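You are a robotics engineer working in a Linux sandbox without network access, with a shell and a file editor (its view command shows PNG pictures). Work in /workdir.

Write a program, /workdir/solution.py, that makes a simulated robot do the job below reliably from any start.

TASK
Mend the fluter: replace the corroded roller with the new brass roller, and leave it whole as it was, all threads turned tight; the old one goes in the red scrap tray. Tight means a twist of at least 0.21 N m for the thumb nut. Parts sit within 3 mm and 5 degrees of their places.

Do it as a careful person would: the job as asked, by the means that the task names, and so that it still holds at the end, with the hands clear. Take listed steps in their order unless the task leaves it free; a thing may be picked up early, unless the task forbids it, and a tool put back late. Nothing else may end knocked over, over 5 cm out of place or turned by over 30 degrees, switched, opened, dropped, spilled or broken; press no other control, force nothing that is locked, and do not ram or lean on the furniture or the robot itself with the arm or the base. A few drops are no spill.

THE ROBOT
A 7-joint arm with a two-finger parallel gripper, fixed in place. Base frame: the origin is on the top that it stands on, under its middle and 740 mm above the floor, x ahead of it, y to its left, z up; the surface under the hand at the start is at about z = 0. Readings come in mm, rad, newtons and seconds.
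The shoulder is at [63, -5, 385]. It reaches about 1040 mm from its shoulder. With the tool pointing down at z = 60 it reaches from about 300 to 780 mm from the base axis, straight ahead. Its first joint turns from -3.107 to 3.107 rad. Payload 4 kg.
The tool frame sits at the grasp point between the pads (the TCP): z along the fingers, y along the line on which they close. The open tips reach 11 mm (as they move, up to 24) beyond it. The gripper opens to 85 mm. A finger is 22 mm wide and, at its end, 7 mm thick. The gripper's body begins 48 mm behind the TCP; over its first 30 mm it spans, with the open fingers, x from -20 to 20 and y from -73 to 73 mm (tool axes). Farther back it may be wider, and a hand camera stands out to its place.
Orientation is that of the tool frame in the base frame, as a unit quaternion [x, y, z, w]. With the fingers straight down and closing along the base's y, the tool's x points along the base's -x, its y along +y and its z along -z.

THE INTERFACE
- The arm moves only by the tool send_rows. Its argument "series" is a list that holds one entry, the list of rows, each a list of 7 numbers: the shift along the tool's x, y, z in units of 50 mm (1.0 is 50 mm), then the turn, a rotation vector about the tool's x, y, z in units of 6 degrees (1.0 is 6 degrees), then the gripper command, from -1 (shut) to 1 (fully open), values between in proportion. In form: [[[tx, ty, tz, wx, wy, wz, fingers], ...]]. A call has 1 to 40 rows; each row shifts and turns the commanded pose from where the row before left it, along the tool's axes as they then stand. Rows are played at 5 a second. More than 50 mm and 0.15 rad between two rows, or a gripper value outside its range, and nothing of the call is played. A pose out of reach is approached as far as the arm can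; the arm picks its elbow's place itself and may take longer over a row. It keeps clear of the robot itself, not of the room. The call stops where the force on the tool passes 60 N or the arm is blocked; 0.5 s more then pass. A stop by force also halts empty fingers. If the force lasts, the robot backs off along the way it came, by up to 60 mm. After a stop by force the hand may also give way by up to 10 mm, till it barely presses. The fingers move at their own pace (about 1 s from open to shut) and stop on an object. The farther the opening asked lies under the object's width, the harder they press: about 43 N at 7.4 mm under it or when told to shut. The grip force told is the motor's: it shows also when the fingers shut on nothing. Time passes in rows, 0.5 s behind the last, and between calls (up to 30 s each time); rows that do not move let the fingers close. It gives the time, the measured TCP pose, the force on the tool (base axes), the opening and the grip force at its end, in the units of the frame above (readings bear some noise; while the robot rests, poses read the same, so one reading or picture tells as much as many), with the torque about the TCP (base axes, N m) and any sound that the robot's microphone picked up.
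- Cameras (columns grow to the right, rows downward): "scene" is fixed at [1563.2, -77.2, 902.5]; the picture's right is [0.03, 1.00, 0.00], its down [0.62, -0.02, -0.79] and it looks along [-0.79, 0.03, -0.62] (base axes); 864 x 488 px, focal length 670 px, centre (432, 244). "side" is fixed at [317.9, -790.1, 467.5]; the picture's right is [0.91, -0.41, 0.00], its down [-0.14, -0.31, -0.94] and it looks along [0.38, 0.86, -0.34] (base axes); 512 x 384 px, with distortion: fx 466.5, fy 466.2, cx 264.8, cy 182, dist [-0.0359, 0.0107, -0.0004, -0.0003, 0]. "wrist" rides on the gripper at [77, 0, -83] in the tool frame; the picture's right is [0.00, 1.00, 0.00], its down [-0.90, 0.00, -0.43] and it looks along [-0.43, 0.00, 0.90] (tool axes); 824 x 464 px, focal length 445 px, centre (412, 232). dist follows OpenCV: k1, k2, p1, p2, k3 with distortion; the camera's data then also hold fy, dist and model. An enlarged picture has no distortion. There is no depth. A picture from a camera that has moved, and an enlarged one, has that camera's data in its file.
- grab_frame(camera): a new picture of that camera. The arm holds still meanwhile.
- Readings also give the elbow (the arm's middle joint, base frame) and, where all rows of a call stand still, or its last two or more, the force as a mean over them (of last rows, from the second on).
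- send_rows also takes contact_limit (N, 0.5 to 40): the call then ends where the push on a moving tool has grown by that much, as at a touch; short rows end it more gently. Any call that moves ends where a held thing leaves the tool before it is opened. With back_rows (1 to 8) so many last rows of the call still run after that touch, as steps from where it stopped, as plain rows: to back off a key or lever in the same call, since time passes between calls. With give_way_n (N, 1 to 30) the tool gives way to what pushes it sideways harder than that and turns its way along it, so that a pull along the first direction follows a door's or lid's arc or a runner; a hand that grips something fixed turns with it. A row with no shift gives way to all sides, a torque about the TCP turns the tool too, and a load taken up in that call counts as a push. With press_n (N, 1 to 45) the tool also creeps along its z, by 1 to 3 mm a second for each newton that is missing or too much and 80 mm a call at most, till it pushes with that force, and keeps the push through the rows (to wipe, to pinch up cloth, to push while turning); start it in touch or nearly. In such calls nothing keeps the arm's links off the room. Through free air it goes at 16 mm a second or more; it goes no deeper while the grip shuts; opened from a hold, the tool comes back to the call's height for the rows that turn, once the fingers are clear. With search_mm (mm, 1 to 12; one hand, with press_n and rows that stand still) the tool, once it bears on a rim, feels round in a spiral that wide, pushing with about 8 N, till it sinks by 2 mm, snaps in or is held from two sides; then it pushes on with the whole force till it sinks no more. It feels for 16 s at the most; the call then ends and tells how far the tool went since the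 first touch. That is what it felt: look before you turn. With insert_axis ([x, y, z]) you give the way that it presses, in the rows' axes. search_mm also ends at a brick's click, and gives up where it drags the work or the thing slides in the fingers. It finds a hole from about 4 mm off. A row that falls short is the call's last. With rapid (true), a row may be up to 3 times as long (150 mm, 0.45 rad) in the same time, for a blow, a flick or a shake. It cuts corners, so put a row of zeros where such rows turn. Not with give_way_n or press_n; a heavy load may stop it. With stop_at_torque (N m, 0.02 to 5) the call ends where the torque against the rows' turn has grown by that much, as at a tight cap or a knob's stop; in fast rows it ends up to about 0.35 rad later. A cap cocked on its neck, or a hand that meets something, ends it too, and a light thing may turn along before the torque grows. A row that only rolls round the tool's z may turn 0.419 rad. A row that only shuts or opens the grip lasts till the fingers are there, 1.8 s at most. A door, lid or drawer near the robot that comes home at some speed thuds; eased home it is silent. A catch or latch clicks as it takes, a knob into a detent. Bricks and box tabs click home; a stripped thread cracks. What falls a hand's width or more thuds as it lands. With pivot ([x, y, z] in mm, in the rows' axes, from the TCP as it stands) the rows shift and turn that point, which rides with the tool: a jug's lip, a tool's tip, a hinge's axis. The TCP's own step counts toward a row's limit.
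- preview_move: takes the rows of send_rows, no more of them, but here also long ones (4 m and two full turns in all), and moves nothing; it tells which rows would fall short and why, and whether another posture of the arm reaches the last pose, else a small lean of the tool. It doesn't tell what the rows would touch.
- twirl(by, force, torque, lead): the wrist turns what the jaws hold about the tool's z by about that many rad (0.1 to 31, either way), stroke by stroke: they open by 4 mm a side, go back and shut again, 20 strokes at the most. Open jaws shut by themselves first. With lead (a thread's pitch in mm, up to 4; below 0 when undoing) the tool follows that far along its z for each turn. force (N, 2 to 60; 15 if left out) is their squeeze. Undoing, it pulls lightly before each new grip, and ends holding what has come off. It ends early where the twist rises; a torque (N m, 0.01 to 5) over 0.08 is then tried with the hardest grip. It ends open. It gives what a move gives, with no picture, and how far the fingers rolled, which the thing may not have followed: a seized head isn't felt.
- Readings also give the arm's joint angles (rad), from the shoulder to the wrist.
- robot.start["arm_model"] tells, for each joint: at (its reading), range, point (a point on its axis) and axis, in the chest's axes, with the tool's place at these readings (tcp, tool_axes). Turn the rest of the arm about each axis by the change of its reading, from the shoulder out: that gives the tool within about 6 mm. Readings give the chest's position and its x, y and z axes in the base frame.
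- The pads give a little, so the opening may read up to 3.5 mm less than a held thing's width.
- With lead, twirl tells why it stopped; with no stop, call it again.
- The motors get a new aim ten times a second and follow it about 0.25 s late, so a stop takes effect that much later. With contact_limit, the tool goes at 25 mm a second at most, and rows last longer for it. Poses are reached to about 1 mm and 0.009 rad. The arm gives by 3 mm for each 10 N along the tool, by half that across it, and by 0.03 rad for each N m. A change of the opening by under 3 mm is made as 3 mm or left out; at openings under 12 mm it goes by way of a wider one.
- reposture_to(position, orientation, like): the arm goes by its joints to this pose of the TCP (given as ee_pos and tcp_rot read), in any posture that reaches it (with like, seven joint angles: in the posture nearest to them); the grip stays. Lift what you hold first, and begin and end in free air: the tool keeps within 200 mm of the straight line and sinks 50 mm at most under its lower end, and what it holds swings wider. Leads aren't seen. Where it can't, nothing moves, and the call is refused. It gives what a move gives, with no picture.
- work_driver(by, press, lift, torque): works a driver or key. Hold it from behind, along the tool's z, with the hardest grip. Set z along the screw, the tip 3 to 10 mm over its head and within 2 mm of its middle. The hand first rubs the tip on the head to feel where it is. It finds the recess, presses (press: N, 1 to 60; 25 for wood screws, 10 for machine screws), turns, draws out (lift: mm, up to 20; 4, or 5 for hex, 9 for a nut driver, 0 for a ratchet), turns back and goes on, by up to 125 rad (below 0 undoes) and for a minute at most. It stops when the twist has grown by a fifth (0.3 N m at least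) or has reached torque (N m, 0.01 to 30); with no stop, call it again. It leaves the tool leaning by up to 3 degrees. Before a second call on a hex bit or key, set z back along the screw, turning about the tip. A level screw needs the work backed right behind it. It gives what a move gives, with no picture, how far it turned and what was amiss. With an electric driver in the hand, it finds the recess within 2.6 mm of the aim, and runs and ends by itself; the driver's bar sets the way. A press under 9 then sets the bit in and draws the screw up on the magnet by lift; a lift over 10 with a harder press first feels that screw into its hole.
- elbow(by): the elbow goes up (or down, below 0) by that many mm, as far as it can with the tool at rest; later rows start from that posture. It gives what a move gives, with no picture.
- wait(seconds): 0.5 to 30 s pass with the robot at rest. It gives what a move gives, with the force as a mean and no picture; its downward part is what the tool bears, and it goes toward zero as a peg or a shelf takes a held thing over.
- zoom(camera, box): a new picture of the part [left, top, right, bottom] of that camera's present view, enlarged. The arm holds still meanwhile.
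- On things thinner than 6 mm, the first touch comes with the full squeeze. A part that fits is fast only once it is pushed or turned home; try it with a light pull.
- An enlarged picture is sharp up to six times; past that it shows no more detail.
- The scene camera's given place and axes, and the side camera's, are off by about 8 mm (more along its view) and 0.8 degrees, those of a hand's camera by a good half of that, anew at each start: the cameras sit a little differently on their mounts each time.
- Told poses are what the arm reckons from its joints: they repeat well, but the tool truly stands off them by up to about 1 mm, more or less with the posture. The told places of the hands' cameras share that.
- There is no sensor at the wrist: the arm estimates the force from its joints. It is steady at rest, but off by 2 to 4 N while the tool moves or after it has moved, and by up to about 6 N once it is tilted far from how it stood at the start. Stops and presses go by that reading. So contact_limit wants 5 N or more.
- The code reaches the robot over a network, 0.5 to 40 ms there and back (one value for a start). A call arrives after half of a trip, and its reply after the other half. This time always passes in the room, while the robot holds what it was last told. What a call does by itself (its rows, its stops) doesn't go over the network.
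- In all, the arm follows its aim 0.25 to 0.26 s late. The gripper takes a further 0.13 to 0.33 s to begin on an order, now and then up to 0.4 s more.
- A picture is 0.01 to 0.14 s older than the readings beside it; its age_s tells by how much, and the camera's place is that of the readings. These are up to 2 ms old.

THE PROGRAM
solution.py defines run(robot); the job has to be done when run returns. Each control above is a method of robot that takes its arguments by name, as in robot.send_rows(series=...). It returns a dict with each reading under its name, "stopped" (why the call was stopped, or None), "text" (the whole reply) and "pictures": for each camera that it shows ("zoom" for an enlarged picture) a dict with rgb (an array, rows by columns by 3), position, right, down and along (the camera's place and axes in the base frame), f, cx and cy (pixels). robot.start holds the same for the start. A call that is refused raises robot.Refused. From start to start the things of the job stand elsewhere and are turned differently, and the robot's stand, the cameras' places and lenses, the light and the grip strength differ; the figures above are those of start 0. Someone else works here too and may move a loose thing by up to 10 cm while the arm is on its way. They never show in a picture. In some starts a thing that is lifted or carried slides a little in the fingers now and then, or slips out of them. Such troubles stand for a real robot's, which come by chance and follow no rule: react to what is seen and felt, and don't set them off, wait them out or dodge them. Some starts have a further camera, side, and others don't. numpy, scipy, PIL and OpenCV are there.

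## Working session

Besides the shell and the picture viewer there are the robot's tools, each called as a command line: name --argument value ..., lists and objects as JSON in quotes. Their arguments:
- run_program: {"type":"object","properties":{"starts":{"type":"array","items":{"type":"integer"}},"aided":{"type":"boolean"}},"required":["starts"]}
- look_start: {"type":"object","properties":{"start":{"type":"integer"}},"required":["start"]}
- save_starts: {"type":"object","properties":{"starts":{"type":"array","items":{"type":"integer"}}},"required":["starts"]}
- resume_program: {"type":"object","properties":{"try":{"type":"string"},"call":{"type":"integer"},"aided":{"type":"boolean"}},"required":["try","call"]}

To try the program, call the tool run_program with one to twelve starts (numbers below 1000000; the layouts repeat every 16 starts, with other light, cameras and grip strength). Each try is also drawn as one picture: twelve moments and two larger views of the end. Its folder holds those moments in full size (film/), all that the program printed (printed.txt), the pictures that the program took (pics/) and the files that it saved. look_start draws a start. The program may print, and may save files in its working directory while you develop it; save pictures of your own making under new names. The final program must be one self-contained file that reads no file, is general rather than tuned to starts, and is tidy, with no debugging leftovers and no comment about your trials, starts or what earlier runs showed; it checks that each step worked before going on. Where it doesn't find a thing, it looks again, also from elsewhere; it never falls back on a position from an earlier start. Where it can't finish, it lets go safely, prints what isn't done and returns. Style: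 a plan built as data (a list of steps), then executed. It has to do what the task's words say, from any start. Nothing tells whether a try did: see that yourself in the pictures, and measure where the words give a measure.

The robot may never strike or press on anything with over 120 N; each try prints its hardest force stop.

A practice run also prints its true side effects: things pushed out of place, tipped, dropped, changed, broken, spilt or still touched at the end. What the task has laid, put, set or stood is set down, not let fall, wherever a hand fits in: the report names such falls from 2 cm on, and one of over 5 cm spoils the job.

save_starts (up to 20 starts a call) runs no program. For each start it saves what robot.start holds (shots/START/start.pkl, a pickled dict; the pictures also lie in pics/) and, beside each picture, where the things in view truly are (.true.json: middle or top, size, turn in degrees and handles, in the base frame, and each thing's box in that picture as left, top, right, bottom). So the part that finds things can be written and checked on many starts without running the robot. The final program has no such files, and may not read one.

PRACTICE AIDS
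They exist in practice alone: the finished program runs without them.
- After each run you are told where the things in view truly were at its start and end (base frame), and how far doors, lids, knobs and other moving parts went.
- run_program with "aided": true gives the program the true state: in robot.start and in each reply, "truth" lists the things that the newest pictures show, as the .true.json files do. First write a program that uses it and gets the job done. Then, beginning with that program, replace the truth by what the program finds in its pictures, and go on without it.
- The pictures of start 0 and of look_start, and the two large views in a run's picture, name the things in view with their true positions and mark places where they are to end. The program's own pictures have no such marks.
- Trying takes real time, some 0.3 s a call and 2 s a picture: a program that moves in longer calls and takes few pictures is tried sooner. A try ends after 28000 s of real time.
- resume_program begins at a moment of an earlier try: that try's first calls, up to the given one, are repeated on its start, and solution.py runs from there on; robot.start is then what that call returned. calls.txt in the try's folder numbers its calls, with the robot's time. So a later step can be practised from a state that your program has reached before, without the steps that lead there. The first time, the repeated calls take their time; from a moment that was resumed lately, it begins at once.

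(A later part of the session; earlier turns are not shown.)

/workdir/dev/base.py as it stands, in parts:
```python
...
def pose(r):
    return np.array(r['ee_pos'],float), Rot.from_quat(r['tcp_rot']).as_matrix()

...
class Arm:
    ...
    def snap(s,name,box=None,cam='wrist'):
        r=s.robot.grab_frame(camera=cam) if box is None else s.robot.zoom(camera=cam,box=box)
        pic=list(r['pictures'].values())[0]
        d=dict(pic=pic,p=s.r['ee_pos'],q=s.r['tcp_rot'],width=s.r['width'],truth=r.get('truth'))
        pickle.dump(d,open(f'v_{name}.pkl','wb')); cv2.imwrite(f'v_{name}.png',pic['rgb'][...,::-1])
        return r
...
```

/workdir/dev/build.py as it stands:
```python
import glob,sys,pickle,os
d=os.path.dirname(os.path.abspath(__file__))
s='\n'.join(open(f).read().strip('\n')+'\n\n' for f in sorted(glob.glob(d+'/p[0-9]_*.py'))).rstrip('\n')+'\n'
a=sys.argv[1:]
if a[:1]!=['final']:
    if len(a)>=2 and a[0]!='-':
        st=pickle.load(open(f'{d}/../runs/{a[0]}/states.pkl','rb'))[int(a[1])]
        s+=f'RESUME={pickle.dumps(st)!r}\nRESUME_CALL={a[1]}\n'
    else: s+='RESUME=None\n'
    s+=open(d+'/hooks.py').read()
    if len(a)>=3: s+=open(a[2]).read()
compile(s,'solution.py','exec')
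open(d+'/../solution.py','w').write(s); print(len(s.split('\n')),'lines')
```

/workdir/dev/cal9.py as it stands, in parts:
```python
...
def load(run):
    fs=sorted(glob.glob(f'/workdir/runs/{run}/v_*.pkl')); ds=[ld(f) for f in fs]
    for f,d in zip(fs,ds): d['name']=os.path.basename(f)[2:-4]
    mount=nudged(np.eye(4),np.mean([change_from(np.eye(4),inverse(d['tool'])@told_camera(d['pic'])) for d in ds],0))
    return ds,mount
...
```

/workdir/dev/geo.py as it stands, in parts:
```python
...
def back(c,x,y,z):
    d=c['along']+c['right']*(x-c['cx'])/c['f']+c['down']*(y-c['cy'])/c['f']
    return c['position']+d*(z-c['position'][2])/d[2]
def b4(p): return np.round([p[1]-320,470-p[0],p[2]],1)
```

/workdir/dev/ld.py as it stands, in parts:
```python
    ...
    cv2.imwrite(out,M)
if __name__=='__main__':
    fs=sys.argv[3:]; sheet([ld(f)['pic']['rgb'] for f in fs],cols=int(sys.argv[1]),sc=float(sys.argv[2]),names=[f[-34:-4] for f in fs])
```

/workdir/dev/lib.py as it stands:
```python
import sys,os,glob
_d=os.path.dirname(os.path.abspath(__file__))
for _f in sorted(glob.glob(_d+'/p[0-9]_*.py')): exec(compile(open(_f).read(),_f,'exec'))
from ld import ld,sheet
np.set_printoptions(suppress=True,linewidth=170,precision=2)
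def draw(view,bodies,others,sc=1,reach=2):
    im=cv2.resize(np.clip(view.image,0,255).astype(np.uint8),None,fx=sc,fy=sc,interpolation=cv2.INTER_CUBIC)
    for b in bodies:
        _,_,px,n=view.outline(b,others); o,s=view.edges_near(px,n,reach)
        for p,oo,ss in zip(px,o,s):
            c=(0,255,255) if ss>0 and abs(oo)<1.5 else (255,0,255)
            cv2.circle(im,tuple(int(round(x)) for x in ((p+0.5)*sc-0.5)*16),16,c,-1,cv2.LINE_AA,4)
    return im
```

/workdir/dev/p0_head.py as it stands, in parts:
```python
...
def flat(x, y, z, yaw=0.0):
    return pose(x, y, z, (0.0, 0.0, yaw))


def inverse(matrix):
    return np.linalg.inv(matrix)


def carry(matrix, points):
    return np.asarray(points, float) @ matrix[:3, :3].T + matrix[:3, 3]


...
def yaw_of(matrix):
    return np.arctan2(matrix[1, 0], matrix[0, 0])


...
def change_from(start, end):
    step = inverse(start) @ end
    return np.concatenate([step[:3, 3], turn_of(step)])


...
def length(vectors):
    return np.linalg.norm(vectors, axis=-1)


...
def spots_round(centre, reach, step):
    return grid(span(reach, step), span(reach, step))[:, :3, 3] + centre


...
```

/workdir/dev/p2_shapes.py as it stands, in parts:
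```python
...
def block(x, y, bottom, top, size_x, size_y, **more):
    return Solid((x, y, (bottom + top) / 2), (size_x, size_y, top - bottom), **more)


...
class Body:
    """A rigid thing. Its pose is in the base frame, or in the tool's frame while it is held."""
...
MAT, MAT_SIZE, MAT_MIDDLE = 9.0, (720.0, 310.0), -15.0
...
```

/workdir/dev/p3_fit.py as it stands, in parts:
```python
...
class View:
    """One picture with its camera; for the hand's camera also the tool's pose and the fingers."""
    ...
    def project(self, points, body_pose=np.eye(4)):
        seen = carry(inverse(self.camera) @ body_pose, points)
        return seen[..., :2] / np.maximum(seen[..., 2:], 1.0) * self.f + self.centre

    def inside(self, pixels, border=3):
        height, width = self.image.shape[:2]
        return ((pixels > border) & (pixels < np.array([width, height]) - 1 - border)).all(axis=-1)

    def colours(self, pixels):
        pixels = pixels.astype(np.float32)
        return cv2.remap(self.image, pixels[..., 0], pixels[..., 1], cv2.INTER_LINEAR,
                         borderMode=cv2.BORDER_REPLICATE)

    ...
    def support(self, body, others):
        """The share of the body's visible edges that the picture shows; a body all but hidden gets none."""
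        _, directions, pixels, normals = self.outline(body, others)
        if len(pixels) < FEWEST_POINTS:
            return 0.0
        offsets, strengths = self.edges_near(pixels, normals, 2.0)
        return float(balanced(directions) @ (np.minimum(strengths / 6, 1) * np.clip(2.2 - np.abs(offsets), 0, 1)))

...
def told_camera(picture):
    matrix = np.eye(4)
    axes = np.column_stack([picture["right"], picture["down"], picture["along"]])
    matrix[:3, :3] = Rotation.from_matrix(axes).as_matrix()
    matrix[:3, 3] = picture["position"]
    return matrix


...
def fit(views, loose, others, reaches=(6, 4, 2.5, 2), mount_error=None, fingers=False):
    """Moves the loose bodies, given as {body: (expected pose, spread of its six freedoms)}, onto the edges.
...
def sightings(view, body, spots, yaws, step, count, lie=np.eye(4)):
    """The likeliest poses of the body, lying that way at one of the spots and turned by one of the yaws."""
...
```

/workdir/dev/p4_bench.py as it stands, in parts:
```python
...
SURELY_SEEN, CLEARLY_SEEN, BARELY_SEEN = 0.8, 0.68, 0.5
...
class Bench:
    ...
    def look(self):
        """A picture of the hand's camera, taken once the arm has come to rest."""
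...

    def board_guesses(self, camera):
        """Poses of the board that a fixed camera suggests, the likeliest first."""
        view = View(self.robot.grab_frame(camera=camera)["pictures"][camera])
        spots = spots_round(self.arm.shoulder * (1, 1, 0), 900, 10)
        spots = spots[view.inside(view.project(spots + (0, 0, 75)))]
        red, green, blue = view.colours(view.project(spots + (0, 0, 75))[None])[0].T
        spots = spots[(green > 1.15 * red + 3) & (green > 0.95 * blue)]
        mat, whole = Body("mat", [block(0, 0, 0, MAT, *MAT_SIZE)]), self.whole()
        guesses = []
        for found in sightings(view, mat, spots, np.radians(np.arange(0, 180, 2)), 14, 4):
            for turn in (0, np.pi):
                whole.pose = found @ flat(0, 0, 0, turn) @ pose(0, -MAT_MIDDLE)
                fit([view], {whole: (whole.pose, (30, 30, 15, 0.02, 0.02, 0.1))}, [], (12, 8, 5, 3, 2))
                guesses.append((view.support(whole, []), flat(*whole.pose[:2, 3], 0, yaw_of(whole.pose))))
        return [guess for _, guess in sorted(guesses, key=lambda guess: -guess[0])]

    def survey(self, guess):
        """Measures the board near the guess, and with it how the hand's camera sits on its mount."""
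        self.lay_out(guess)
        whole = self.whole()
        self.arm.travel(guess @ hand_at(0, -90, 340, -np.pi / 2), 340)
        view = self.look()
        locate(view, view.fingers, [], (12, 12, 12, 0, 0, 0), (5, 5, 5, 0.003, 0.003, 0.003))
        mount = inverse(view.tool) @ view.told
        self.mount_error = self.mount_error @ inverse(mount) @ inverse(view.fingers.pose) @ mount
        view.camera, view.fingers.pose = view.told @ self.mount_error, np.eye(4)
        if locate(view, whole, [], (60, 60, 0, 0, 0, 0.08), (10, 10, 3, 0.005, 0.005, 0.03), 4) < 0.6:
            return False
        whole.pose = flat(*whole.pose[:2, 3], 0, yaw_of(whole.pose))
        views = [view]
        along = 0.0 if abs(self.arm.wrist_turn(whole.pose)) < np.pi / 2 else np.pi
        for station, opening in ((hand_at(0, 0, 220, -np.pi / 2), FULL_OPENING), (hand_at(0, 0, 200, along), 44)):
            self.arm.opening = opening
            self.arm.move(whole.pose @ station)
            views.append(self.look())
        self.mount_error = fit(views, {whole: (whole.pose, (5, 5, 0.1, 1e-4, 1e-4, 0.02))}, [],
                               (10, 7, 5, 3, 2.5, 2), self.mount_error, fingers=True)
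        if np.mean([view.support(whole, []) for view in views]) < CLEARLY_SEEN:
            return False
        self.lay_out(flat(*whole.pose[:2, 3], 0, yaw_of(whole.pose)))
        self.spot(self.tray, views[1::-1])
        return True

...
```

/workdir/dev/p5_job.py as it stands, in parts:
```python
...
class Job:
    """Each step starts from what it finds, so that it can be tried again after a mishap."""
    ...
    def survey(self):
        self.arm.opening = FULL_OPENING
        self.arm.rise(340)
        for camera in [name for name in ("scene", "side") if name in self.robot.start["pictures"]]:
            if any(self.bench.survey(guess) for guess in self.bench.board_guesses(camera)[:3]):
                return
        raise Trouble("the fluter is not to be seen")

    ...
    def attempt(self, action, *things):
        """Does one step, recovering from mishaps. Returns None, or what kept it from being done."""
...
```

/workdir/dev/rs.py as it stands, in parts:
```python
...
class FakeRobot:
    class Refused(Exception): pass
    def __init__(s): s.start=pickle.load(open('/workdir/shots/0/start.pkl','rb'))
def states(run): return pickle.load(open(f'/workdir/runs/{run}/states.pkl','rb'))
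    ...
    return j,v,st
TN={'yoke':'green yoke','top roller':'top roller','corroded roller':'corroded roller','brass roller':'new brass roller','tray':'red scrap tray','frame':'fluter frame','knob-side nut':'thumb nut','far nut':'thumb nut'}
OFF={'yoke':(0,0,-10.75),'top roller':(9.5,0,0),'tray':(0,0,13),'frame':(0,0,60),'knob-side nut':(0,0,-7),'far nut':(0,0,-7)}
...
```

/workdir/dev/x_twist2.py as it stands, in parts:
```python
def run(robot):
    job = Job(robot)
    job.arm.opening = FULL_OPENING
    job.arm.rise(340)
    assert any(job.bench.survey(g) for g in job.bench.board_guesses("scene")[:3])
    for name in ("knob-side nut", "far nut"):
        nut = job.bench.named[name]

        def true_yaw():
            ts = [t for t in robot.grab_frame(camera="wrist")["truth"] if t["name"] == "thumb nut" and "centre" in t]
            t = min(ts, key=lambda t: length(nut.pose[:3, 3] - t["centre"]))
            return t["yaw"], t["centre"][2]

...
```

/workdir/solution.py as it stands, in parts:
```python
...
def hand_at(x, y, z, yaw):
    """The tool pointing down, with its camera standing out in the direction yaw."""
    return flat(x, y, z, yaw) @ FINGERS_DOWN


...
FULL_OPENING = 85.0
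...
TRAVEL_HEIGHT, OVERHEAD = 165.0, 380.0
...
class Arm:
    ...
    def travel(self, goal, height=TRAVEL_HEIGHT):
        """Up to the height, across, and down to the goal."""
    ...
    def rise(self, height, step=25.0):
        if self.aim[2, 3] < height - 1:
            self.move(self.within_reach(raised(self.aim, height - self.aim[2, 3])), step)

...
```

```bash
cd /workdir/dev; cat > t_guess.py <<'E'
from rs import *
import time
from multiprocessing import Pool
def truth(k):
    T={}
    for f in glob.glob(f'/workdir/shots/{k}/pics/*.true.json'):
        for t in json.load(open(f))['things']:
            if 'centre' in t: T[t['name']]=t
    y=T['green yoke']; return flat(*y['centre'][:2],0,np.radians(y['yaw']))
def one(k):
    s=pickle.load(open(f'/workdir/shots/{k}/start.pkl','rb')); B=truth(k); out=[]
    for cam in ('scene','side'):
        if cam not in s['pictures']: continue
        r=FakeRobot(); r.start=s; r.grab_frame=lambda camera:s
        b=Job(r).bench
        t=time.time(); gs=b.board_guesses(cam); t=time.time()-t
        es=[change_from(B,g)[[0,1,5]]*[1,1,57.3] for g in gs]
        ok=[i for i,e in enumerate(es) if abs(e[0])<55 and abs(e[1])<55 and abs(e[2])<4.5]
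        out.append((cam,ok[0] if ok else None,np.round(es[0]).tolist() if es else None,round(t,1)))
    return k,np.round(s['pictures']['scene']['position']).tolist(),np.round(s['ee_pos']).tolist(),out
if __name__=='__main__':
    ks=sys.argv[1:] or sorted(os.listdir('/workdir/shots'),key=int)
    cv2.setNumThreads(1)
    with Pool(2) as p:
        for r in p.imap(one,ks): print(*r,flush=True)
E
OMP_NUM_THREADS=1 OPENBLAS_NUM_THREADS=1 python3 t_guess.py > /tmp/guess0.txt 2>&1; wc -l /tmp/guess0.txt; grep -v "('scene', 0.*('side', 0" /tmp/guess0.txt; grep -vc side /tmp/guess0.txt
```

```text
112 /tmp/guess0.txt
4 [958.0, -42.0, 766.0] [336.0, 411.0, 269.0] [('scene', 0, [-9.0, 0.0, 0.0], 1.8), ('side', 4, [-5.0, 69.0, 7.0], 1.6)]
17 [867.0, -61.0, 769.0] [92.0, 524.0, 277.0] [('scene', 0, [14.0, -11.0, 0.0], 1.7), ('side', 2, [6.0, -9.0, -176.0], 1.6)]
20 [1218.0, -281.0, 790.0] [181.0, 423.0, 324.0] [('scene', 0, [-7.0, -8.0, -1.0], 2.0), ('side', 5, [-38.0, -55.0, -4.0], 1.7)]
23 [657.0, -703.0, 791.0] [537.0, 87.0, 305.0] [('scene', 0, [-8.0, -11.0, 0.0], 1.9), ('side', 1, [-2.0, 11.0, 177.0], 1.9)]
1001 [1448.0, -58.0, 944.0] [512.0, -244.0, 300.0] [('scene', 0, [1.0, 1.0, 0.0], 2.0), ('side', 3, [-75.0, 14.0, -2.0], 1.7)]
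1004 [1296.0, 90.0, 725.0] [485.0, -34.0, 320.0] [('scene', 0, [1.0, -1.0, -0.0], 2.1), ('side', 1, [21.0, 13.0, -180.0], 1.7)]
1005 [903.0, 951.0, 697.0] [468.0, 269.0, 350.0] [('scene', 0, [7.0, 16.0, -1.0], 2.0), ('side', 1, [78.0, 19.0, 1.0], 1.6)]
1007 [1205.0, 1076.0, 829.0] [84.0, 452.0, 331.0] [('scene', 0, [-4.0, 21.0, -0.0], 2.1), ('side', 2, [11.0, -4.0, -176.0], 1.8)]
1010 [1030.0, 860.0, 580.0] [538.0, 75.0, 340.0] [('scene', 0, [-0.0, 26.0, 2.0], 2.0), ('side', 1, [2.0, -5.0, -177.0], 1.9)]
1012 [1012.0, -101.0, 615.0] [237.0, 393.0, 330.0] [('scene', 0, [9.0, 23.0, 3.0], 2.0), ('side', 3, [9.0, -9.0, -175.0], 1.7)]
1019 [964.0, 47.0, 818.0] [498.0, 100.0, 364.0] [('scene', 0, [-8.0, -1.0, 0.0], 2.0), ('side', None, [65.0, -1.0, 2.0], 1.7)]
1027 [1271.0, 105.0, 1117.0] [477.0, 121.0, 313.0] [('scene', 0, [5.0, 8.0, 1.0], 2.1), ('side', 7, [7.0, 16.0, -5.0], 1.6)]
1033 [1143.0, 29.0, 792.0] [409.0, 358.0, 286.0] [('scene', 0, [-3.0, -22.0, -0.0], 1.9), ('side', 4, [-15.0, -8.0, -175.0], 1.7)]
1041 [724.0, 548.0, 987.0] [106.0, 447.0, 350.0] [('scene', None, [-135.0, 302.0, -170.0], 1.5), ('side', 0, [-2.0, 1.0, 0.0], 1.7)]
1047 [1603.0, 93.0, 813.0] [437.0, -323.0, 371.0] [('scene', 0, [13.0, -12.0, 0.0], 2.1), ('side', 1, [13.0, -0.0, -176.0], 1.7)]
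1057 [1310.0, 1459.0, 963.0] [522.0, -4.0, 342.0] [('scene', 0, [2.0, -2.0, 0.0], 2.1), ('side', 1, [-8.0, -2.0, -179.0], 1.7)]
1060 [1220.0, 1160.0, 769.0] [400.0, 400.0, 283.0] [('scene', 0, [21.0, -8.0, -1.0], 3.0), ('side', 2, [-77.0, -49.0, 179.0], 1.7)]
1070 [1387.0, -35.0, 631.0] [544.0, -10.0, 273.0] [('scene', 0, [-17.0, 6.0, 0.0], 2.3), ('side', 6, [32.0, 14.0, 179.0], 1.9)]
1073 [1021.0, -236.0, 314.0] [499.0, 300.0, 305.0] [('scene', None, [63.0, 12.0, 1.0], 2.3), ('side', 0, [-10.0, 13.0, 1.0], 1.9)]
1074 [1038.0, 1240.0, 864.0] [371.0, 244.0, 341.0] [('scene', 0, [1.0, -7.0, 0.0], 2.3), ('side', None, [60.0, -2.0, 2.0], 1.8)]
1077 [1066.0, -239.0, 392.0] [541.0, 49.0, 285.0] [('scene', 3, [-52.0, -33.0, -180.0], 2.6), ('side', 1, [-72.0, 18.0, 0.0], 1.8)]
0
```

```bash
cd /workdir/dev; mkdir -p old8; cp p?_*.py old8/; cat > t_wrist.py <<'E'
from t_guess import *
def variant(b,view,kind):
    spots = spots_round(b.arm.shoulder * (1, 1, 0), 800, 10)
    far=length(spots-b.arm.shoulder*(1,1,0))
    spots = spots[view.inside(view.project(spots + (0, 0, 75)))&(far>250)&(far<800)]
    if len(spots)==0: return []
    red, green, blue = view.colours(view.project(spots + (0, 0, 75))[None])[0].T
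    g = spots[(green > 1.15 * red + 3) & (green > 0.95 * blue)]
    if len(g)==0: return []
    if 'd' in kind:
        from scipy.spatial import cKDTree
        spots=spots[cKDTree(g).query(spots)[0]<21]
    else: spots=g
    mat, whole = Body("mat", [block(0, 0, 0, MAT, *MAT_SIZE)]), b.whole()
    starts=[]
    if 'm' in kind:
        starts+=[found @ flat(0, 0, 0, turn) @ pose(0, -MAT_MIDDLE) for found in sightings(view, mat, spots, np.radians(np.arange(0, 180, 2)), 14, 4) for turn in (0,np.pi)]
    if 'w' in kind:
        starts+=[found@flat(0,0,0,turn) for found in sightings(view, whole, spots, np.radians(np.arange(0, 360, 3)), 14, 4) for turn in (0,np.pi)]
    guesses = []
    for whole.pose in starts:
        fit([view], {whole: (whole.pose, (30, 30, 15, 0.02, 0.02, 0.1))}, [], (12, 8, 5, 3, 2))
        guesses.append((view.support(whole, []), flat(*whole.pose[:2, 3], 0, yaw_of(whole.pose))))
    return sorted(guesses, key=lambda guess: -guess[0])
def one(k):
    s=pickle.load(open(f'/workdir/shots/{k}/start.pkl','rb')); B=truth(k); out=[]
    r=FakeRobot(); r.start=s; j=Job(r); b=j.bench
    p=s['pictures']['wrist']; view=View(p,inverse(j.arm.pose)@told_camera(p),s['width'])
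    px=view.project(carry(B,[(0,0,75)]))
    if not view.inside(px,30)[0]: return None
    for kind in ('m','md','wd'):
        t=time.time(); gs=variant(b,view,kind); t=time.time()-t
        es=[change_from(B,g)[[0,1,5]]*[1,1,57.3] for _,g in gs]
        ok=[i for i,e in enumerate(es) if abs(e[0])<55 and abs(e[1])<55 and abs(e[2])<4.5]
        out.append((kind,ok[0] if ok else None,round(gs[0][0],2) if gs else None,round(t,1)))
    return k,np.round(px[0]).tolist(),out
if __name__=='__main__':
    ks=sys.argv[1:] or sorted(os.listdir('/workdir/shots'),key=int)
    cv2.setNumThreads(1)
    with Pool(2) as p:
        for r in p.imap(one,ks):
            if r: print(*r,flush=True)
E
OMP_NUM_THREADS=1 OPENBLAS_NUM_THREADS=1 timeout 560 python3 t_wrist.py
```

```text
2 [433.0, 138.0] [('m', 0, 0.9, 1.5), ('md', 0, 0.9, 1.5), ('wd', 0, 0.9, 1.4)]
3 [519.0, 132.0] [('m', 0, 0.56, 1.3), ('md', 0, 0.56, 1.3), ('wd', 0, 0.88, 1.4)]
4 [291.0, 325.0] [('m', 0, 0.78, 1.6), ('md', 0, 0.78, 1.4), ('wd', 0, 0.57, 1.5)]
5 [335.0, 234.0] [('m', 0, 0.9, 1.6), ('md', 0, 0.9, 1.5), ('wd', 0, 0.9, 1.5)]
6 [256.0, 417.0] [('m', 1, 0.46, 1.4), ('md', 1, 0.46, 1.4), ('wd', 0, 0.87, 1.4)]
7 [235.0, 231.0] [('m', 0, 0.47, 1.4), ('md', 0, 0.47, 1.4), ('wd', 0, 0.84, 1.4)]
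8 [510.0, 223.0] [('m', 0, 0.9, 1.4), ('md', 0, 0.9, 1.4), ('wd', 0, 0.9, 1.5)]
9 [433.0, 134.0] [('m', 0, 0.57, 1.2), ('md', 0, 0.57, 1.2), ('wd', 0, 0.92, 1.2)]
10 [600.0, 245.0] [('m', 0, 0.47, 1.4), ('md', 0, 0.47, 1.3), ('wd', 0, 0.86, 1.4)]
12 [349.0, 158.0] [('m', 0, 0.93, 1.4), ('md', 0, 0.93, 1.3), ('wd', 0, 0.93, 1.3)]
13 [257.0, 340.0] [('m', 0, 0.86, 1.5), ('md', 0, 0.86, 1.6), ('wd', 0, 0.86, 1.6)]
14 [63.0, 188.0] [('m', 0, 0.88, 1.3), ('md', 0, 0.88, 1.3), ('wd', 0, 0.73, 1.5)]
15 [550.0, 156.0] [('m', 0, 0.69, 1.4), ('md', 0, 0.69, 1.3), ('wd', 0, 0.71, 1.4)]
16 [412.0, 174.0] [('m', 0, 0.94, 1.4), ('md', 0, 0.94, 1.3), ('wd', 0, 0.94, 1.4)]
18 [666.0, 227.0] [('m', 0, 0.87, 1.5), ('md', 0, 0.87, 1.4), ('wd', 0, 0.86, 1.5)]
19 [531.0, 118.0] [('m', 0, 0.63, 1.3), ('md', 0, 0.63, 1.3), ('wd', 0, 0.91, 1.4)]
20 [310.0, 416.0] [('m', 0, 0.92, 1.5), ('md', 0, 0.92, 1.5), ('wd', 0, 0.92, 1.6)]
22 [585.0, 85.0] [('m', 0, 0.41, 1.4), ('md', 0, 0.41, 1.3), ('wd', 0, 0.94, 1.4)]
23 [147.0, 170.0] [('m', 0, 0.9, 1.4), ('md', 0, 0.9, 1.4), ('wd', 0, 0.9, 1.5)]
24 [279.0, 214.0] [('m', 0, 0.52, 1.5), ('md', 0, 0.52, 1.4), ('wd', 0, 0.86, 1.4)]
25 [430.0, 174.0] [('m', 0, 0.41, 1.4), ('md', 0, 0.93, 1.3), ('wd', 0, 0.44, 1.3)]
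26 [81.0, 281.0] [('m', 2, 0.48, 1.3), ('md', 0, 0.9, 1.3), ('wd', 0, 0.9, 1.3)]
27 [433.0, 287.0] [('m', 0, 0.86, 1.6), ('md', 0, 0.86, 1.6), ('wd', 0, 0.86, 1.7)]
28 [264.0, 233.0] [('m', 0, 0.54, 1.4), ('md', 0, 0.54, 1.4), ('wd', 0, 0.89, 1.5)]
29 [655.0, 200.0] [('m', 0, 0.85, 1.3), ('md', 0, 0.85, 1.3), ('wd', 0, 0.85, 1.3)]
30 [286.0, 155.0] [('m', 0, 0.61, 1.3), ('md', 0, 0.61, 1.3), ('wd', 0, 0.93, 1.4)]
31 [344.0, 341.0] [('m', 0, 0.92, 1.5), ('md', 0, 0.92, 1.5), ('wd', 0, 0.92, 1.5)]
1000 [520.0, 204.0] [('m', 0, 0.91, 1.5), ('md', 0, 0.91, 1.3), ('wd', 0, 0.91, 1.4)]
1002 [524.0, 240.0] [('m', 0, 0.86, 1.3), ('md', 0, 0.86, 1.3), ('wd', 0, 0.86, 1.4)]
1004 [321.0, 225.0] [('m', 0, 0.89, 1.4), ('md', 0, 0.89, 1.4), ('wd', 0, 0.89, 1.4)]
1005 [476.0, 129.0] [('m', 0, 0.4, 1.3), ('md', 0, 0.4, 1.3), ('wd', 0, 0.93, 1.3)]
1006 [375.0, 152.0] [('m', 0, 0.62, 1.4), ('md', 0, 0.62, 1.3), ('wd', 0, 0.95, 1.3)]
1008 [630.0, 246.0] [('m', 0, 0.93, 1.3), ('md', 0, 0.93, 1.3), ('wd', 0, 0.93, 1.3)]
1010 [755.0, 33.0] [('m', 0, 0.92, 1.1), ('md', 0, 0.92, 1.0), ('wd', 0, 0.92, 1.1)]
1011 [786.0, 242.0] [('m', 0, 0.92, 1.2), ('md', 0, 0.92, 1.2), ('wd', 0, 0.92, 1.2)]
1012 [337.0, 368.0] [('m', 0, 0.91, 1.5), ('md', 0, 0.91, 1.6), ('wd', 0, 0.91, 1.5)]
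1013 [325.0, 311.0] [('m', 0, 0.92, 1.5), ('md', 0, 0.92, 1.6), ('wd', 0, 0.92, 1.6)]
1014 [276.0, 306.0] [('m', 0, 0.87, 1.5), ('md', 0, 0.87, 1.5), ('wd', 0, 0.87, 1.5)]
1015 [250.0, 173.0] [('m', 0, 0.9, 1.3), ('md', 0, 0.52, 1.4), ('wd', 0, 0.9, 1.4)]
1016 [545.0, 216.0] [('m', 0, 0.9, 1.3), ('md', 0, 0.9, 1.3), ('wd', 0, 0.9, 1.3)]
1017 [788.0, 197.0] [('m', 0, 0.92, 1.2), ('md', 0, 0.92, 1.2), ('wd', 0, 0.92, 1.3)]
1018 [588.0, 185.0] [('m', 0, 0.6, 1.3), ('md', 0, 0.6, 1.3), ('wd', 0, 0.88, 1.4)]
1019 [685.0, 86.0] [('m', 0, 0.9, 1.3), ('md', 0, 0.9, 1.2), ('wd', 0, 0.91, 1.3)]
1020 [424.0, 197.0] [('m', 0, 0.91, 1.5), ('md', 0, 0.91, 1.4), ('wd', 0, 0.91, 1.2)]
1021 [421.0, 155.0] [('m', 0, 0.94, 1.2), ('md', 0, 0.94, 1.2), ('wd', 0, 0.94, 1.1)]
1022 [715.0, 381.0] [('m', 0, 0.94, 1.1), ('md', 0, 0.94, 1.1), ('wd', 0, 0.94, 1.1)]
1024 [212.0, 209.0] [('m', 0, 0.89, 1.1), ('md', 0, 0.89, 1.1), ('wd', 0, 0.89, 1.2)]
1025 [662.0, 187.0] [('m', 0, 0.71, 1.1), ('md', 0, 0.71, 1.1), ('wd', 0, 0.86, 1.1)]
1026 [325.0, 368.0] [('m', 0, 0.87, 1.3), ('md', 0, 0.87, 1.2), ('wd', 0, 0.87, 1.3)]
1027 [247.0, 206.0] [('m', None, 0.29, 0.9), ('md', None, 0.34, 0.9), ('wd', 3, 0.33, 0.9)]
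1030 [376.0, 199.0] [('m', 0, 0.9, 1.1), ('md', 0, 0.9, 1.1), ('wd', 0, 0.9, 1.1)]
1031 [360.0, 241.0] [('m', 0, 0.92, 1.2), ('md', 0, 0.93, 1.1), ('wd', 0, 0.93, 1.2)]
1032 [744.0, 369.0] [('m', 0, 0.91, 1.0), ('md', 0, 0.91, 1.0), ('wd', 0, 0.91, 1.0)]
1033 [38.0, 298.0] [('m', 2, 0.43, 1.0), ('md', 0, 0.84, 1.0), ('wd', 0, 0.84, 1.0)]
1034 [397.0, 262.0] [('m', None, 0.27, 1.1), ('md', None, 0.28, 1.0), ('wd', None, 0.33, 1.0)]
1036 [396.0, 189.0] [('m', 0, 0.52, 1.1), ('md', 0, 0.52, 1.0), ('wd', 0, 0.94, 1.1)]
1037 [603.0, 119.0] [('m', 0, 0.73, 1.1), ('md', 0, 0.73, 1.0), ('wd', 0, 0.9, 1.1)]
1038 [387.0, 136.0] [('m', 0, 0.93, 1.1), ('md', 0, 0.93, 1.0), ('wd', 0, 0.93, 1.1)]
1040 [203.0, 255.0] [('m', 0, 0.54, 1.1), ('md', 0, 0.54, 1.1), ('wd', 0, 0.88, 1.2)]
1043 [701.0, 273.0] [('m', 0, 0.59, 1.1), ('md', 0, 0.45, 1.1), ('wd', 0, 0.89, 1.1)]
1044 [326.0, 285.0] [('m', 0, 0.89, 1.3), ('md', 0, 0.89, 1.3), ('wd', 0, 0.89, 1.3)]
1046 [602.0, 123.0] [('m', 0, 0.91, 1.1), ('md', 0, 0.91, 1.0), ('wd', 0, 0.91, 1.1)]
1047 [639.0, 251.0] [('m', 0, 0.93, 1.0), ('md', 0, 0.93, 1.0), ('wd', 0, 0.93, 1.1)]
1048 [626.0, 342.0] [('m', 1, 0.39, 1.0), ('md', 0, 0.58, 1.0), ('wd', 1, 0.41, 1.0)]
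1049 [132.0, 353.0] [('m', 0, 0.69, 1.0), ('md', 0, 0.9, 1.0), ('wd', 0, 0.9, 1.0)]
1052 [120.0, 323.0] [('m', 0, 0.53, 1.0), ('md', 0, 0.53, 1.0), ('wd', 0, 0.84, 1.0)]
1053 [701.0, 138.0] [('m', 0, 0.89, 1.0), ('md', 0, 0.89, 1.0), ('wd', 0, 0.89, 1.0)]
1054 [207.0, 236.0] [('m', 0, 0.89, 1.0), ('md', 0, 0.89, 1.0), ('wd', 0, 0.89, 1.1)]
1055 [381.0, 304.0] [('m', 0, 0.87, 1.2), ('md', 0, 0.87, 1.2), ('wd', 0, 0.87, 1.3)]
1056 [84.0, 176.0] [('m', 0, 0.86, 1.0), ('md', 0, 0.86, 0.9), ('wd', 0, 0.86, 1.0)]
1059 [258.0, 260.0] [('m', None, None, 0.0), ('md', None, None, 0.0), ('wd', None, None, 0.0)]
1060 [301.0, 243.0] [('m', 0, 0.9, 1.1), ('md', 0, 0.9, 1.1), ('wd', 0, 0.9, 1.1)]
1061 [449.0, 209.0] [('m', 0, 0.92, 1.2), ('md', 0, 0.92, 1.1), ('wd', 0, 0.92, 1.1)]
1062 [686.0, 145.0] [('m', 0, 0.61, 1.0), ('md', 0, 0.61, 0.9), ('wd', 0, 0.9, 0.9)]
1063 [43.0, 320.0] [('m', 3, 0.44, 0.9), ('md', 3, 0.44, 0.9), ('wd', 0, 0.61, 1.0)]
1064 [196.0, 133.0] [('m', 0, 0.85, 0.9), ('md', 0, 0.71, 1.1), ('wd', 0, 0.85, 1.1)]
1065 [266.0, 147.0] [('m', None, 0.46, 0.9), ('md', None, 0.46, 0.8), ('wd', None, 0.44, 0.8)]
1066 [593.0, 248.0] [('m', 0, 0.55, 1.1), ('md', 0, 0.55, 1.1), ('wd', 0, 0.85, 1.1)]
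1067 [263.0, 368.0] [('m', 0, 0.87, 1.2), ('md', 0, 0.53, 1.2), ('wd', 0, 0.76, 1.2)]
1070 [265.0, 173.0] [('m', 0, 0.51, 1.1), ('md', 0, 0.51, 1.0), ('wd', 0, 0.72, 1.1)]
1072 [552.0, 196.0] [('m', 0, 0.88, 1.1), ('md', 0, 0.88, 1.0), ('wd', 0, 0.65, 1.1)]
1073 [441.0, 96.0] [('m', 0, 0.91, 1.0), ('md', 0, 0.91, 1.0), ('wd', 0, 0.91, 1.0)]
1074 [498.0, 242.0] [('m', 0, 0.92, 1.2), ('md', 0, 0.92, 1.2), ('wd', 0, 0.92, 1.3)]
1075 [410.0, 120.0] [('m', None, 0.39, 0.9), ('md', None, 0.31, 0.8), ('wd', 1, 0.4, 0.8)]
1076 [545.0, 89.0] [('m', 0, 0.75, 1.0), ('md', 0, 0.75, 1.0), ('wd', 0, 0.95, 1.0)]
1078 [339.0, 397.0] [('m', 0, 0.92, 1.2), ('md', 0, 0.92, 1.2), ('wd', 0, 0.92, 1.3)]
1079 [318.0, 181.0] [('m', 0, 0.63, 1.1), ('md', 0, 0.63, 1.1), ('wd', 0, 0.92, 1.2)]
```

```bash
cd /workdir/dev; python3 - <<'E'
import cv2,numpy as np
ims=[]
for k,c in ((1027,'wrist'),(1034,'wrist'),(1059,'wrist'),(1065,'wrist'),(1075,'wrist'),(1041,'scene'),(1073,'scene'),(1077,'scene')):
    i=cv2.resize(cv2.imread(f'../shots/{k}/pics/000_{c}.png'),(618,348),interpolation=cv2.INTER_AREA)
    cv2.putText(i,f'{k} {c}',(5,20),0,0.7,(255,255,0),2); ims.append(i)
cv2.imwrite('/tmp/mC.png',np.vstack([np.hstack(ims[i:i+2]) for i in range(0,8,2)]))
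E
```

```text
(no output)
```

View /tmp/mC.png

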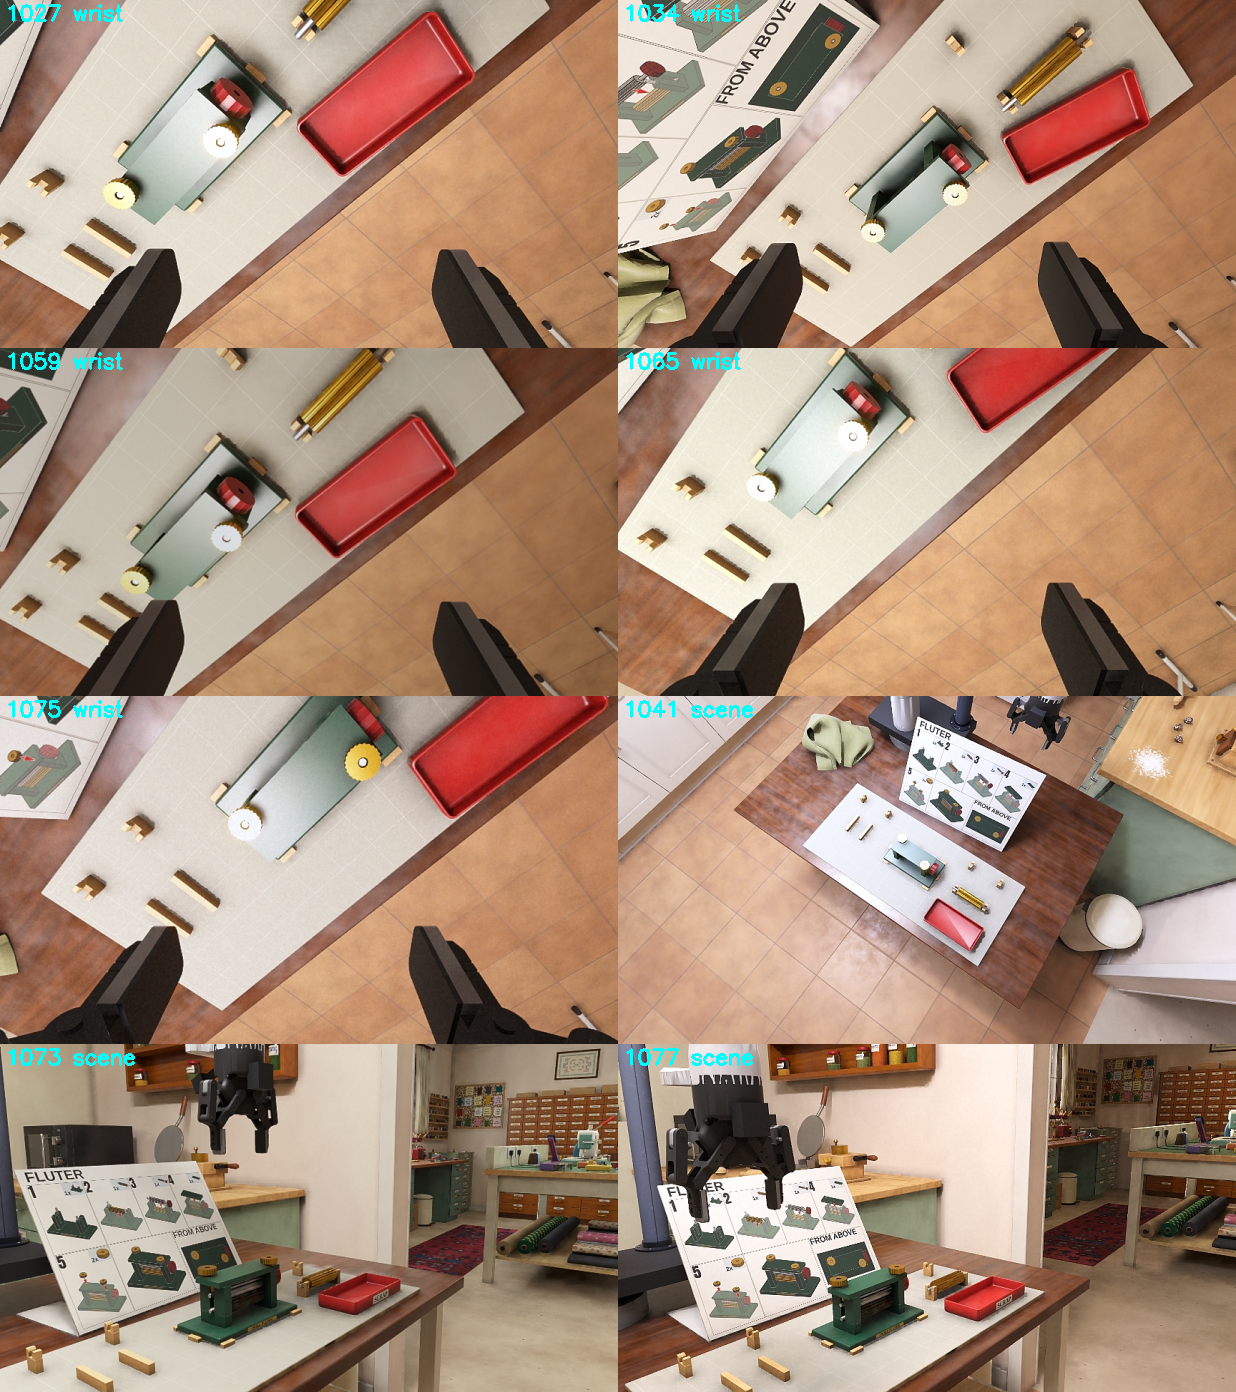

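```bash
cd /workdir/dev; cat > t_all.py <<'E'
from t_guess import *
def variant(b,view):
    foot=b.arm.shoulder * (1, 1, 0)
    spots = spots_round(foot, 800, 10)
    spots = spots[(length(spots-foot)>250)&(length(spots-foot)<800)]
    mat, whole = Body("mat", [block(0, 0, 0, MAT, *MAT_SIZE)]), b.whole()
    starts=[('m',found @ flat(0, 0, 0, turn) @ pose(0, -MAT_MIDDLE)) for found in sightings(view, mat, spots, np.radians(np.arange(0, 180, 2)), 14, 3) for turn in (0,np.pi)]
    starts+=[('w',found) for found in sightings(view, whole, spots, np.radians(np.arange(0, 360, 3)), 14, 6)]
    guesses = []
    for kind,whole.pose in starts:
        fit([view], {whole: (whole.pose, (30, 30, 15, 0.02, 0.02, 0.1))}, [], (12, 8, 5, 3, 2))
        guesses.append((view.support(whole, []), flat(*whole.pose[:2, 3], 0, yaw_of(whole.pose)),kind))
    return sorted(guesses, key=lambda guess: -guess[0])
def one(k):
    s=pickle.load(open(f'/workdir/shots/{k}/start.pkl','rb')); B=truth(k); out=[]
    r=FakeRobot(); r.start=s; j=Job(r); b=j.bench
    for cam in ('scene','side','wrist'):
        p=s['pictures'][cam]
        view=View(p,inverse(j.arm.pose)@told_camera(p),s['width']) if cam=='wrist' else View(p)
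        if not view.inside(view.project(carry(B,[(0,0,75)])),10)[0]: continue
        t=time.time(); gs=variant(b,view); t=time.time()-t
        es=[change_from(B,g[1])[[0,1,5]]*[1,1,57.3] for g in gs]
        ok=[i for i,e in enumerate(es) if abs(e[0])<55 and abs(e[1])<55 and abs(e[2])<4.5]
        out.append((cam,ok[0] if ok else None,''.join(gs[i][2] for i in ok),round(gs[0][0],2) if gs else None,np.round(es[0]).tolist() if gs else None,round(t,1)))
    return k,out
if __name__=='__main__':
    ks=sys.argv[1:] or sorted(os.listdir('/workdir/shots'),key=int)
    cv2.setNumThreads(1)
    with Pool(2) as p:
        for r in p.imap(one,ks):
            print(*r,flush=True)
E
OMP_NUM_THREADS=1 OPENBLAS_NUM_THREADS=1 timeout 560 python3 t_all.py 1027 1034 1059 1065 1075 1041 1073 1077 1048 1063 4 17 1019 1074
```

```text
1027 [('scene', 0, 'mwm', 0.92, [5.0, 8.0, 1.0], 17.4), ('side', 0, 'mw', 0.88, [-4.0, -1.0, 0.0], 13.1), ('wrist', 0, 'mww', 0.96, [1.0, 3.0, -0.0], 5.0)]
1034 [('scene', 0, 'wm', 0.93, [1.0, 11.0, 0.0], 16.6), ('side', 0, 'wmm', 0.85, [0.0, 4.0, 0.0], 7.1), ('wrist', 0, 'mww', 0.95, [-6.0, -0.0, 0.0], 5.6)]
1059 [('scene', 0, 'wm', 0.91, [-1.0, -19.0, -1.0], 15.4), ('side', 0, 'wmmwm', 0.88, [1.0, -2.0, 0.0], 14.9), ('wrist', 0, 'wm', 0.93, [2.0, 4.0, -0.0], 5.7)]
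1065 [('scene', 0, 'wmm', 0.87, [-14.0, 10.0, -0.0], 17.7), ('side', 0, 'wmmm', 0.9, [-2.0, 3.0, -0.0], 8.6), ('wrist', 0, 'mw', 0.94, [4.0, 5.0, 0.0], 4.7)]
1075 [('scene', 0, 'wm', 0.9, [-0.0, 3.0, 0.0], 16.4), ('side', 0, 'wmmw', 0.92, [-1.0, -6.0, -0.0], 7.3), ('wrist', 0, 'wmw', 0.93, [-5.0, 3.0, 0.0], 3.9)]
1041 [('scene', 0, 'mwwm', 0.96, [-2.0, 3.0, 0.0], 11.8), ('side', 0, 'wmmwm', 0.83, [-3.0, 0.0, 0.0], 8.5), ('wrist', 0, 'wm', 0.9, [-9.0, 2.0, -0.0], 4.8)]
1073 [('scene', None, '', 0.48, [122.0, -21.0, 179.0], 6.9), ('side', 0, 'mw', 0.9, [-15.0, 1.0, 0.0], 12.0), ('wrist', 0, 'mw', 0.91, [-4.0, -1.0, -0.0], 4.0)]
1077 [('scene', 0, 'mw', 0.91, [5.0, 2.0, -0.0], 7.4), ('side', 0, 'wmmm', 0.9, [-10.0, 2.0, 0.0], 12.1)]
1048 [('scene', 0, 'wm', 0.85, [-19.0, -1.0, -0.0], 8.1), ('side', 0, 'mwwmw', 0.86, [-25.0, 1.0, 1.0], 9.8), ('wrist', 0, 'mww', 0.88, [-5.0, 6.0, 0.0], 5.2)]
1063 [('scene', 0, 'wm', 0.86, [-14.0, -1.0, 0.0], 7.8), ('side', 0, 'mwmm', 0.89, [-1.0, 3.0, 0.0], 13.3), ('wrist', 0, 'wmw', 0.64, [-0.0, 0.0, -1.0], 4.9)]
4 [('scene', 0, 'wm', 0.88, [-9.0, 0.0, 0.0], 8.9), ('side', 0, 'wmwm', 0.89, [-5.0, 6.0, 0.0], 8.3), ('wrist', 0, 'mw', 0.78, [6.0, 5.0, 1.0], 4.3)]
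17 [('scene', 0, 'mw', 0.88, [14.0, -11.0, 0.0], 7.0), ('side', 0, 'mww', 0.82, [3.0, -10.0, -1.0], 6.9)]
1019 [('scene', 0, 'wm', 0.88, [-8.0, -1.0, 0.0], 8.4), ('side', 0, 'w', 0.82, [10.0, -5.0, -0.0], 5.4), ('wrist', 0, 'wmw', 0.91, [4.0, -6.0, -1.0], 4.4)]
1074 [('scene', 0, 'wm', 0.92, [1.0, -7.0, 0.0], 16.1), ('side', 0, 'ww', 0.87, [3.0, -6.0, -0.0], 5.7), ('wrist', 0, 'mw', 0.92, [1.0, 3.0, 0.0], 5.1)]
```

```bash
cd /workdir; python3 - <<'E'
def edit(f,pairs):
    s=open(f).read()
    for a,b in pairs:
        if isinstance(a,tuple):
            i=s.index(a[0]); j=s.index(a[1],i); s=s[:i]+b+s[j:]
        else:
            assert s.count(a)==1,(a,s.count(a)); s=s.replace(a,b)
    open(f,'w').write(s)
edit('dev/p4_bench.py',[(("    def board_guesses(self, camera):","    def survey(self, guess):"),'''    def overviews(self):
        """Views in which to seek the board: the fixed cameras', then the hand's from here and from round about."""
        for camera in ("scene", "side"):
            if camera in self.robot.start["pictures"]:
                yield View(self.robot.grab_frame(camera=camera)["pictures"][camera])
        yield self.look()
        for bearing in (0.0, 0.7, -0.7):
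            self.arm.travel(flat(*self.arm.shoulder[:2], 0, bearing) @ hand_at(600, 0, OVERHEAD, 0), OVERHEAD)
            yield self.look()

    def board_guesses(self, view):
        """Poses of the board within the arm's reach that the view suggests, the likeliest first."""
        foot = self.arm.shoulder * (1, 1, 0)
        spots = spots_round(foot, 800, 10)
        spots = spots[(length(spots - foot) > 250) & (length(spots - foot) < 800)]
        mat, whole = Body("mat", [block(0, 0, 0, MAT, *MAT_SIZE)]), self.whole()
        starts = [found @ flat(0, 0, 0, turn) @ pose(0, -MAT_MIDDLE) for found, turn
                  in product(sightings(view, mat, spots, np.radians(np.arange(0, 180, 2)), 14, 3), (0, np.pi))]
        guesses = []
        for start in starts + sightings(view, whole, spots, np.radians(np.arange(0, 360, 3)), 14, 6):
            whole.pose = start
            fit([view], {whole: (start, (30, 30, 15, 0.02, 0.02, 0.1))}, [], (12, 8, 5, 3, 2))
            guesses.append((view.support(whole, []), flat(*whole.pose[:2, 3], 0, yaw_of(whole.pose))))
        return [guess for support, guess in sorted(guesses, key=lambda guess: -guess[0]) if support > BARELY_SEEN]

''')])
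edit('dev/p5_job.py',[('''        for camera in [name for name in ("scene", "side") if name in self.robot.start["pictures"]]:
            if any(self.bench.survey(guess) for guess in self.bench.board_guesses(camera)[:3]):
''','''        for view in self.bench.overviews():
            if any(self.bench.survey(guess) for guess in self.bench.board_guesses(view)[:2]):
''')])
E
grep -n "board_guesses" dev/*.py | grep -v "^dev/final"
sed -i 's/assert any(job.bench.survey(g) for g in job.bench.board_guesses("scene")\[:3\])/job.survey()/' dev/x_twist2.py
cat > dev/x_survey.py <<'E'


def run(robot):
    """Survey with no fixed camera and no look from the start pose, then once more without the side camera."""
    pictures = dict(robot.start["pictures"])
    for cameras, skip in (((), 1), (("scene",), 0)):
        job = Job(robot) if skip else job
        robot.start["pictures"].clear()
        robot.start["pictures"].update({c: pictures[c] for c in cameras})
        overviews, seen = Bench.overviews, []

        def told():
            for k, view in enumerate(overviews(job.bench)):
                if k >= skip:
                    seen.append(k)
                    yield view
        job.bench.overviews = told
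        trouble = job.attempt(Job.survey)
        b = job.bench.board.pose
        print(cameras, "views used", seen, "trouble", trouble, np.round(b[:2, 3], 1), round(np.degrees(yaw_of(b)), 1),
              "tray", job.bench.tray.missed, np.round(job.bench.tray.pose[:2, 3]))
        job.arm.opening = FULL_OPENING
        job.arm.rise(340)
E
python3 dev/build.py final; awk 'length>120' solution.py; cat dev/x_survey.py >> solution.py
```

```text
dev/p4_bench.py:181:    def board_guesses(self, view):
dev/p5_job.py:304:            if any(self.bench.survey(guess) for guess in self.bench.board_guesses(view)[:2]):
dev/t_guess.py:16:        t=time.time(); gs=b.board_guesses(cam); t=time.time()-t
dev/x_twist.py:7:    assert any(job.bench.survey(g) for g in job.bench.board_guesses("scene")[:3])
dev/x_twist2.py:7:    assert any(job.bench.survey(g) for g in job.bench.board_guesses("scene")[:3])
dev/x_twist_full.py:1083:    def board_guesses(self, camera):
dev/x_twist_full.py:1687:            if any(self.bench.survey(guess) for guess in self.bench.board_guesses(camera)[:3]):
dev/x_twist_full.py:1800:    assert any(job.bench.survey(g) for g in job.bench.board_guesses("scene")[:3])
1832 lines
```

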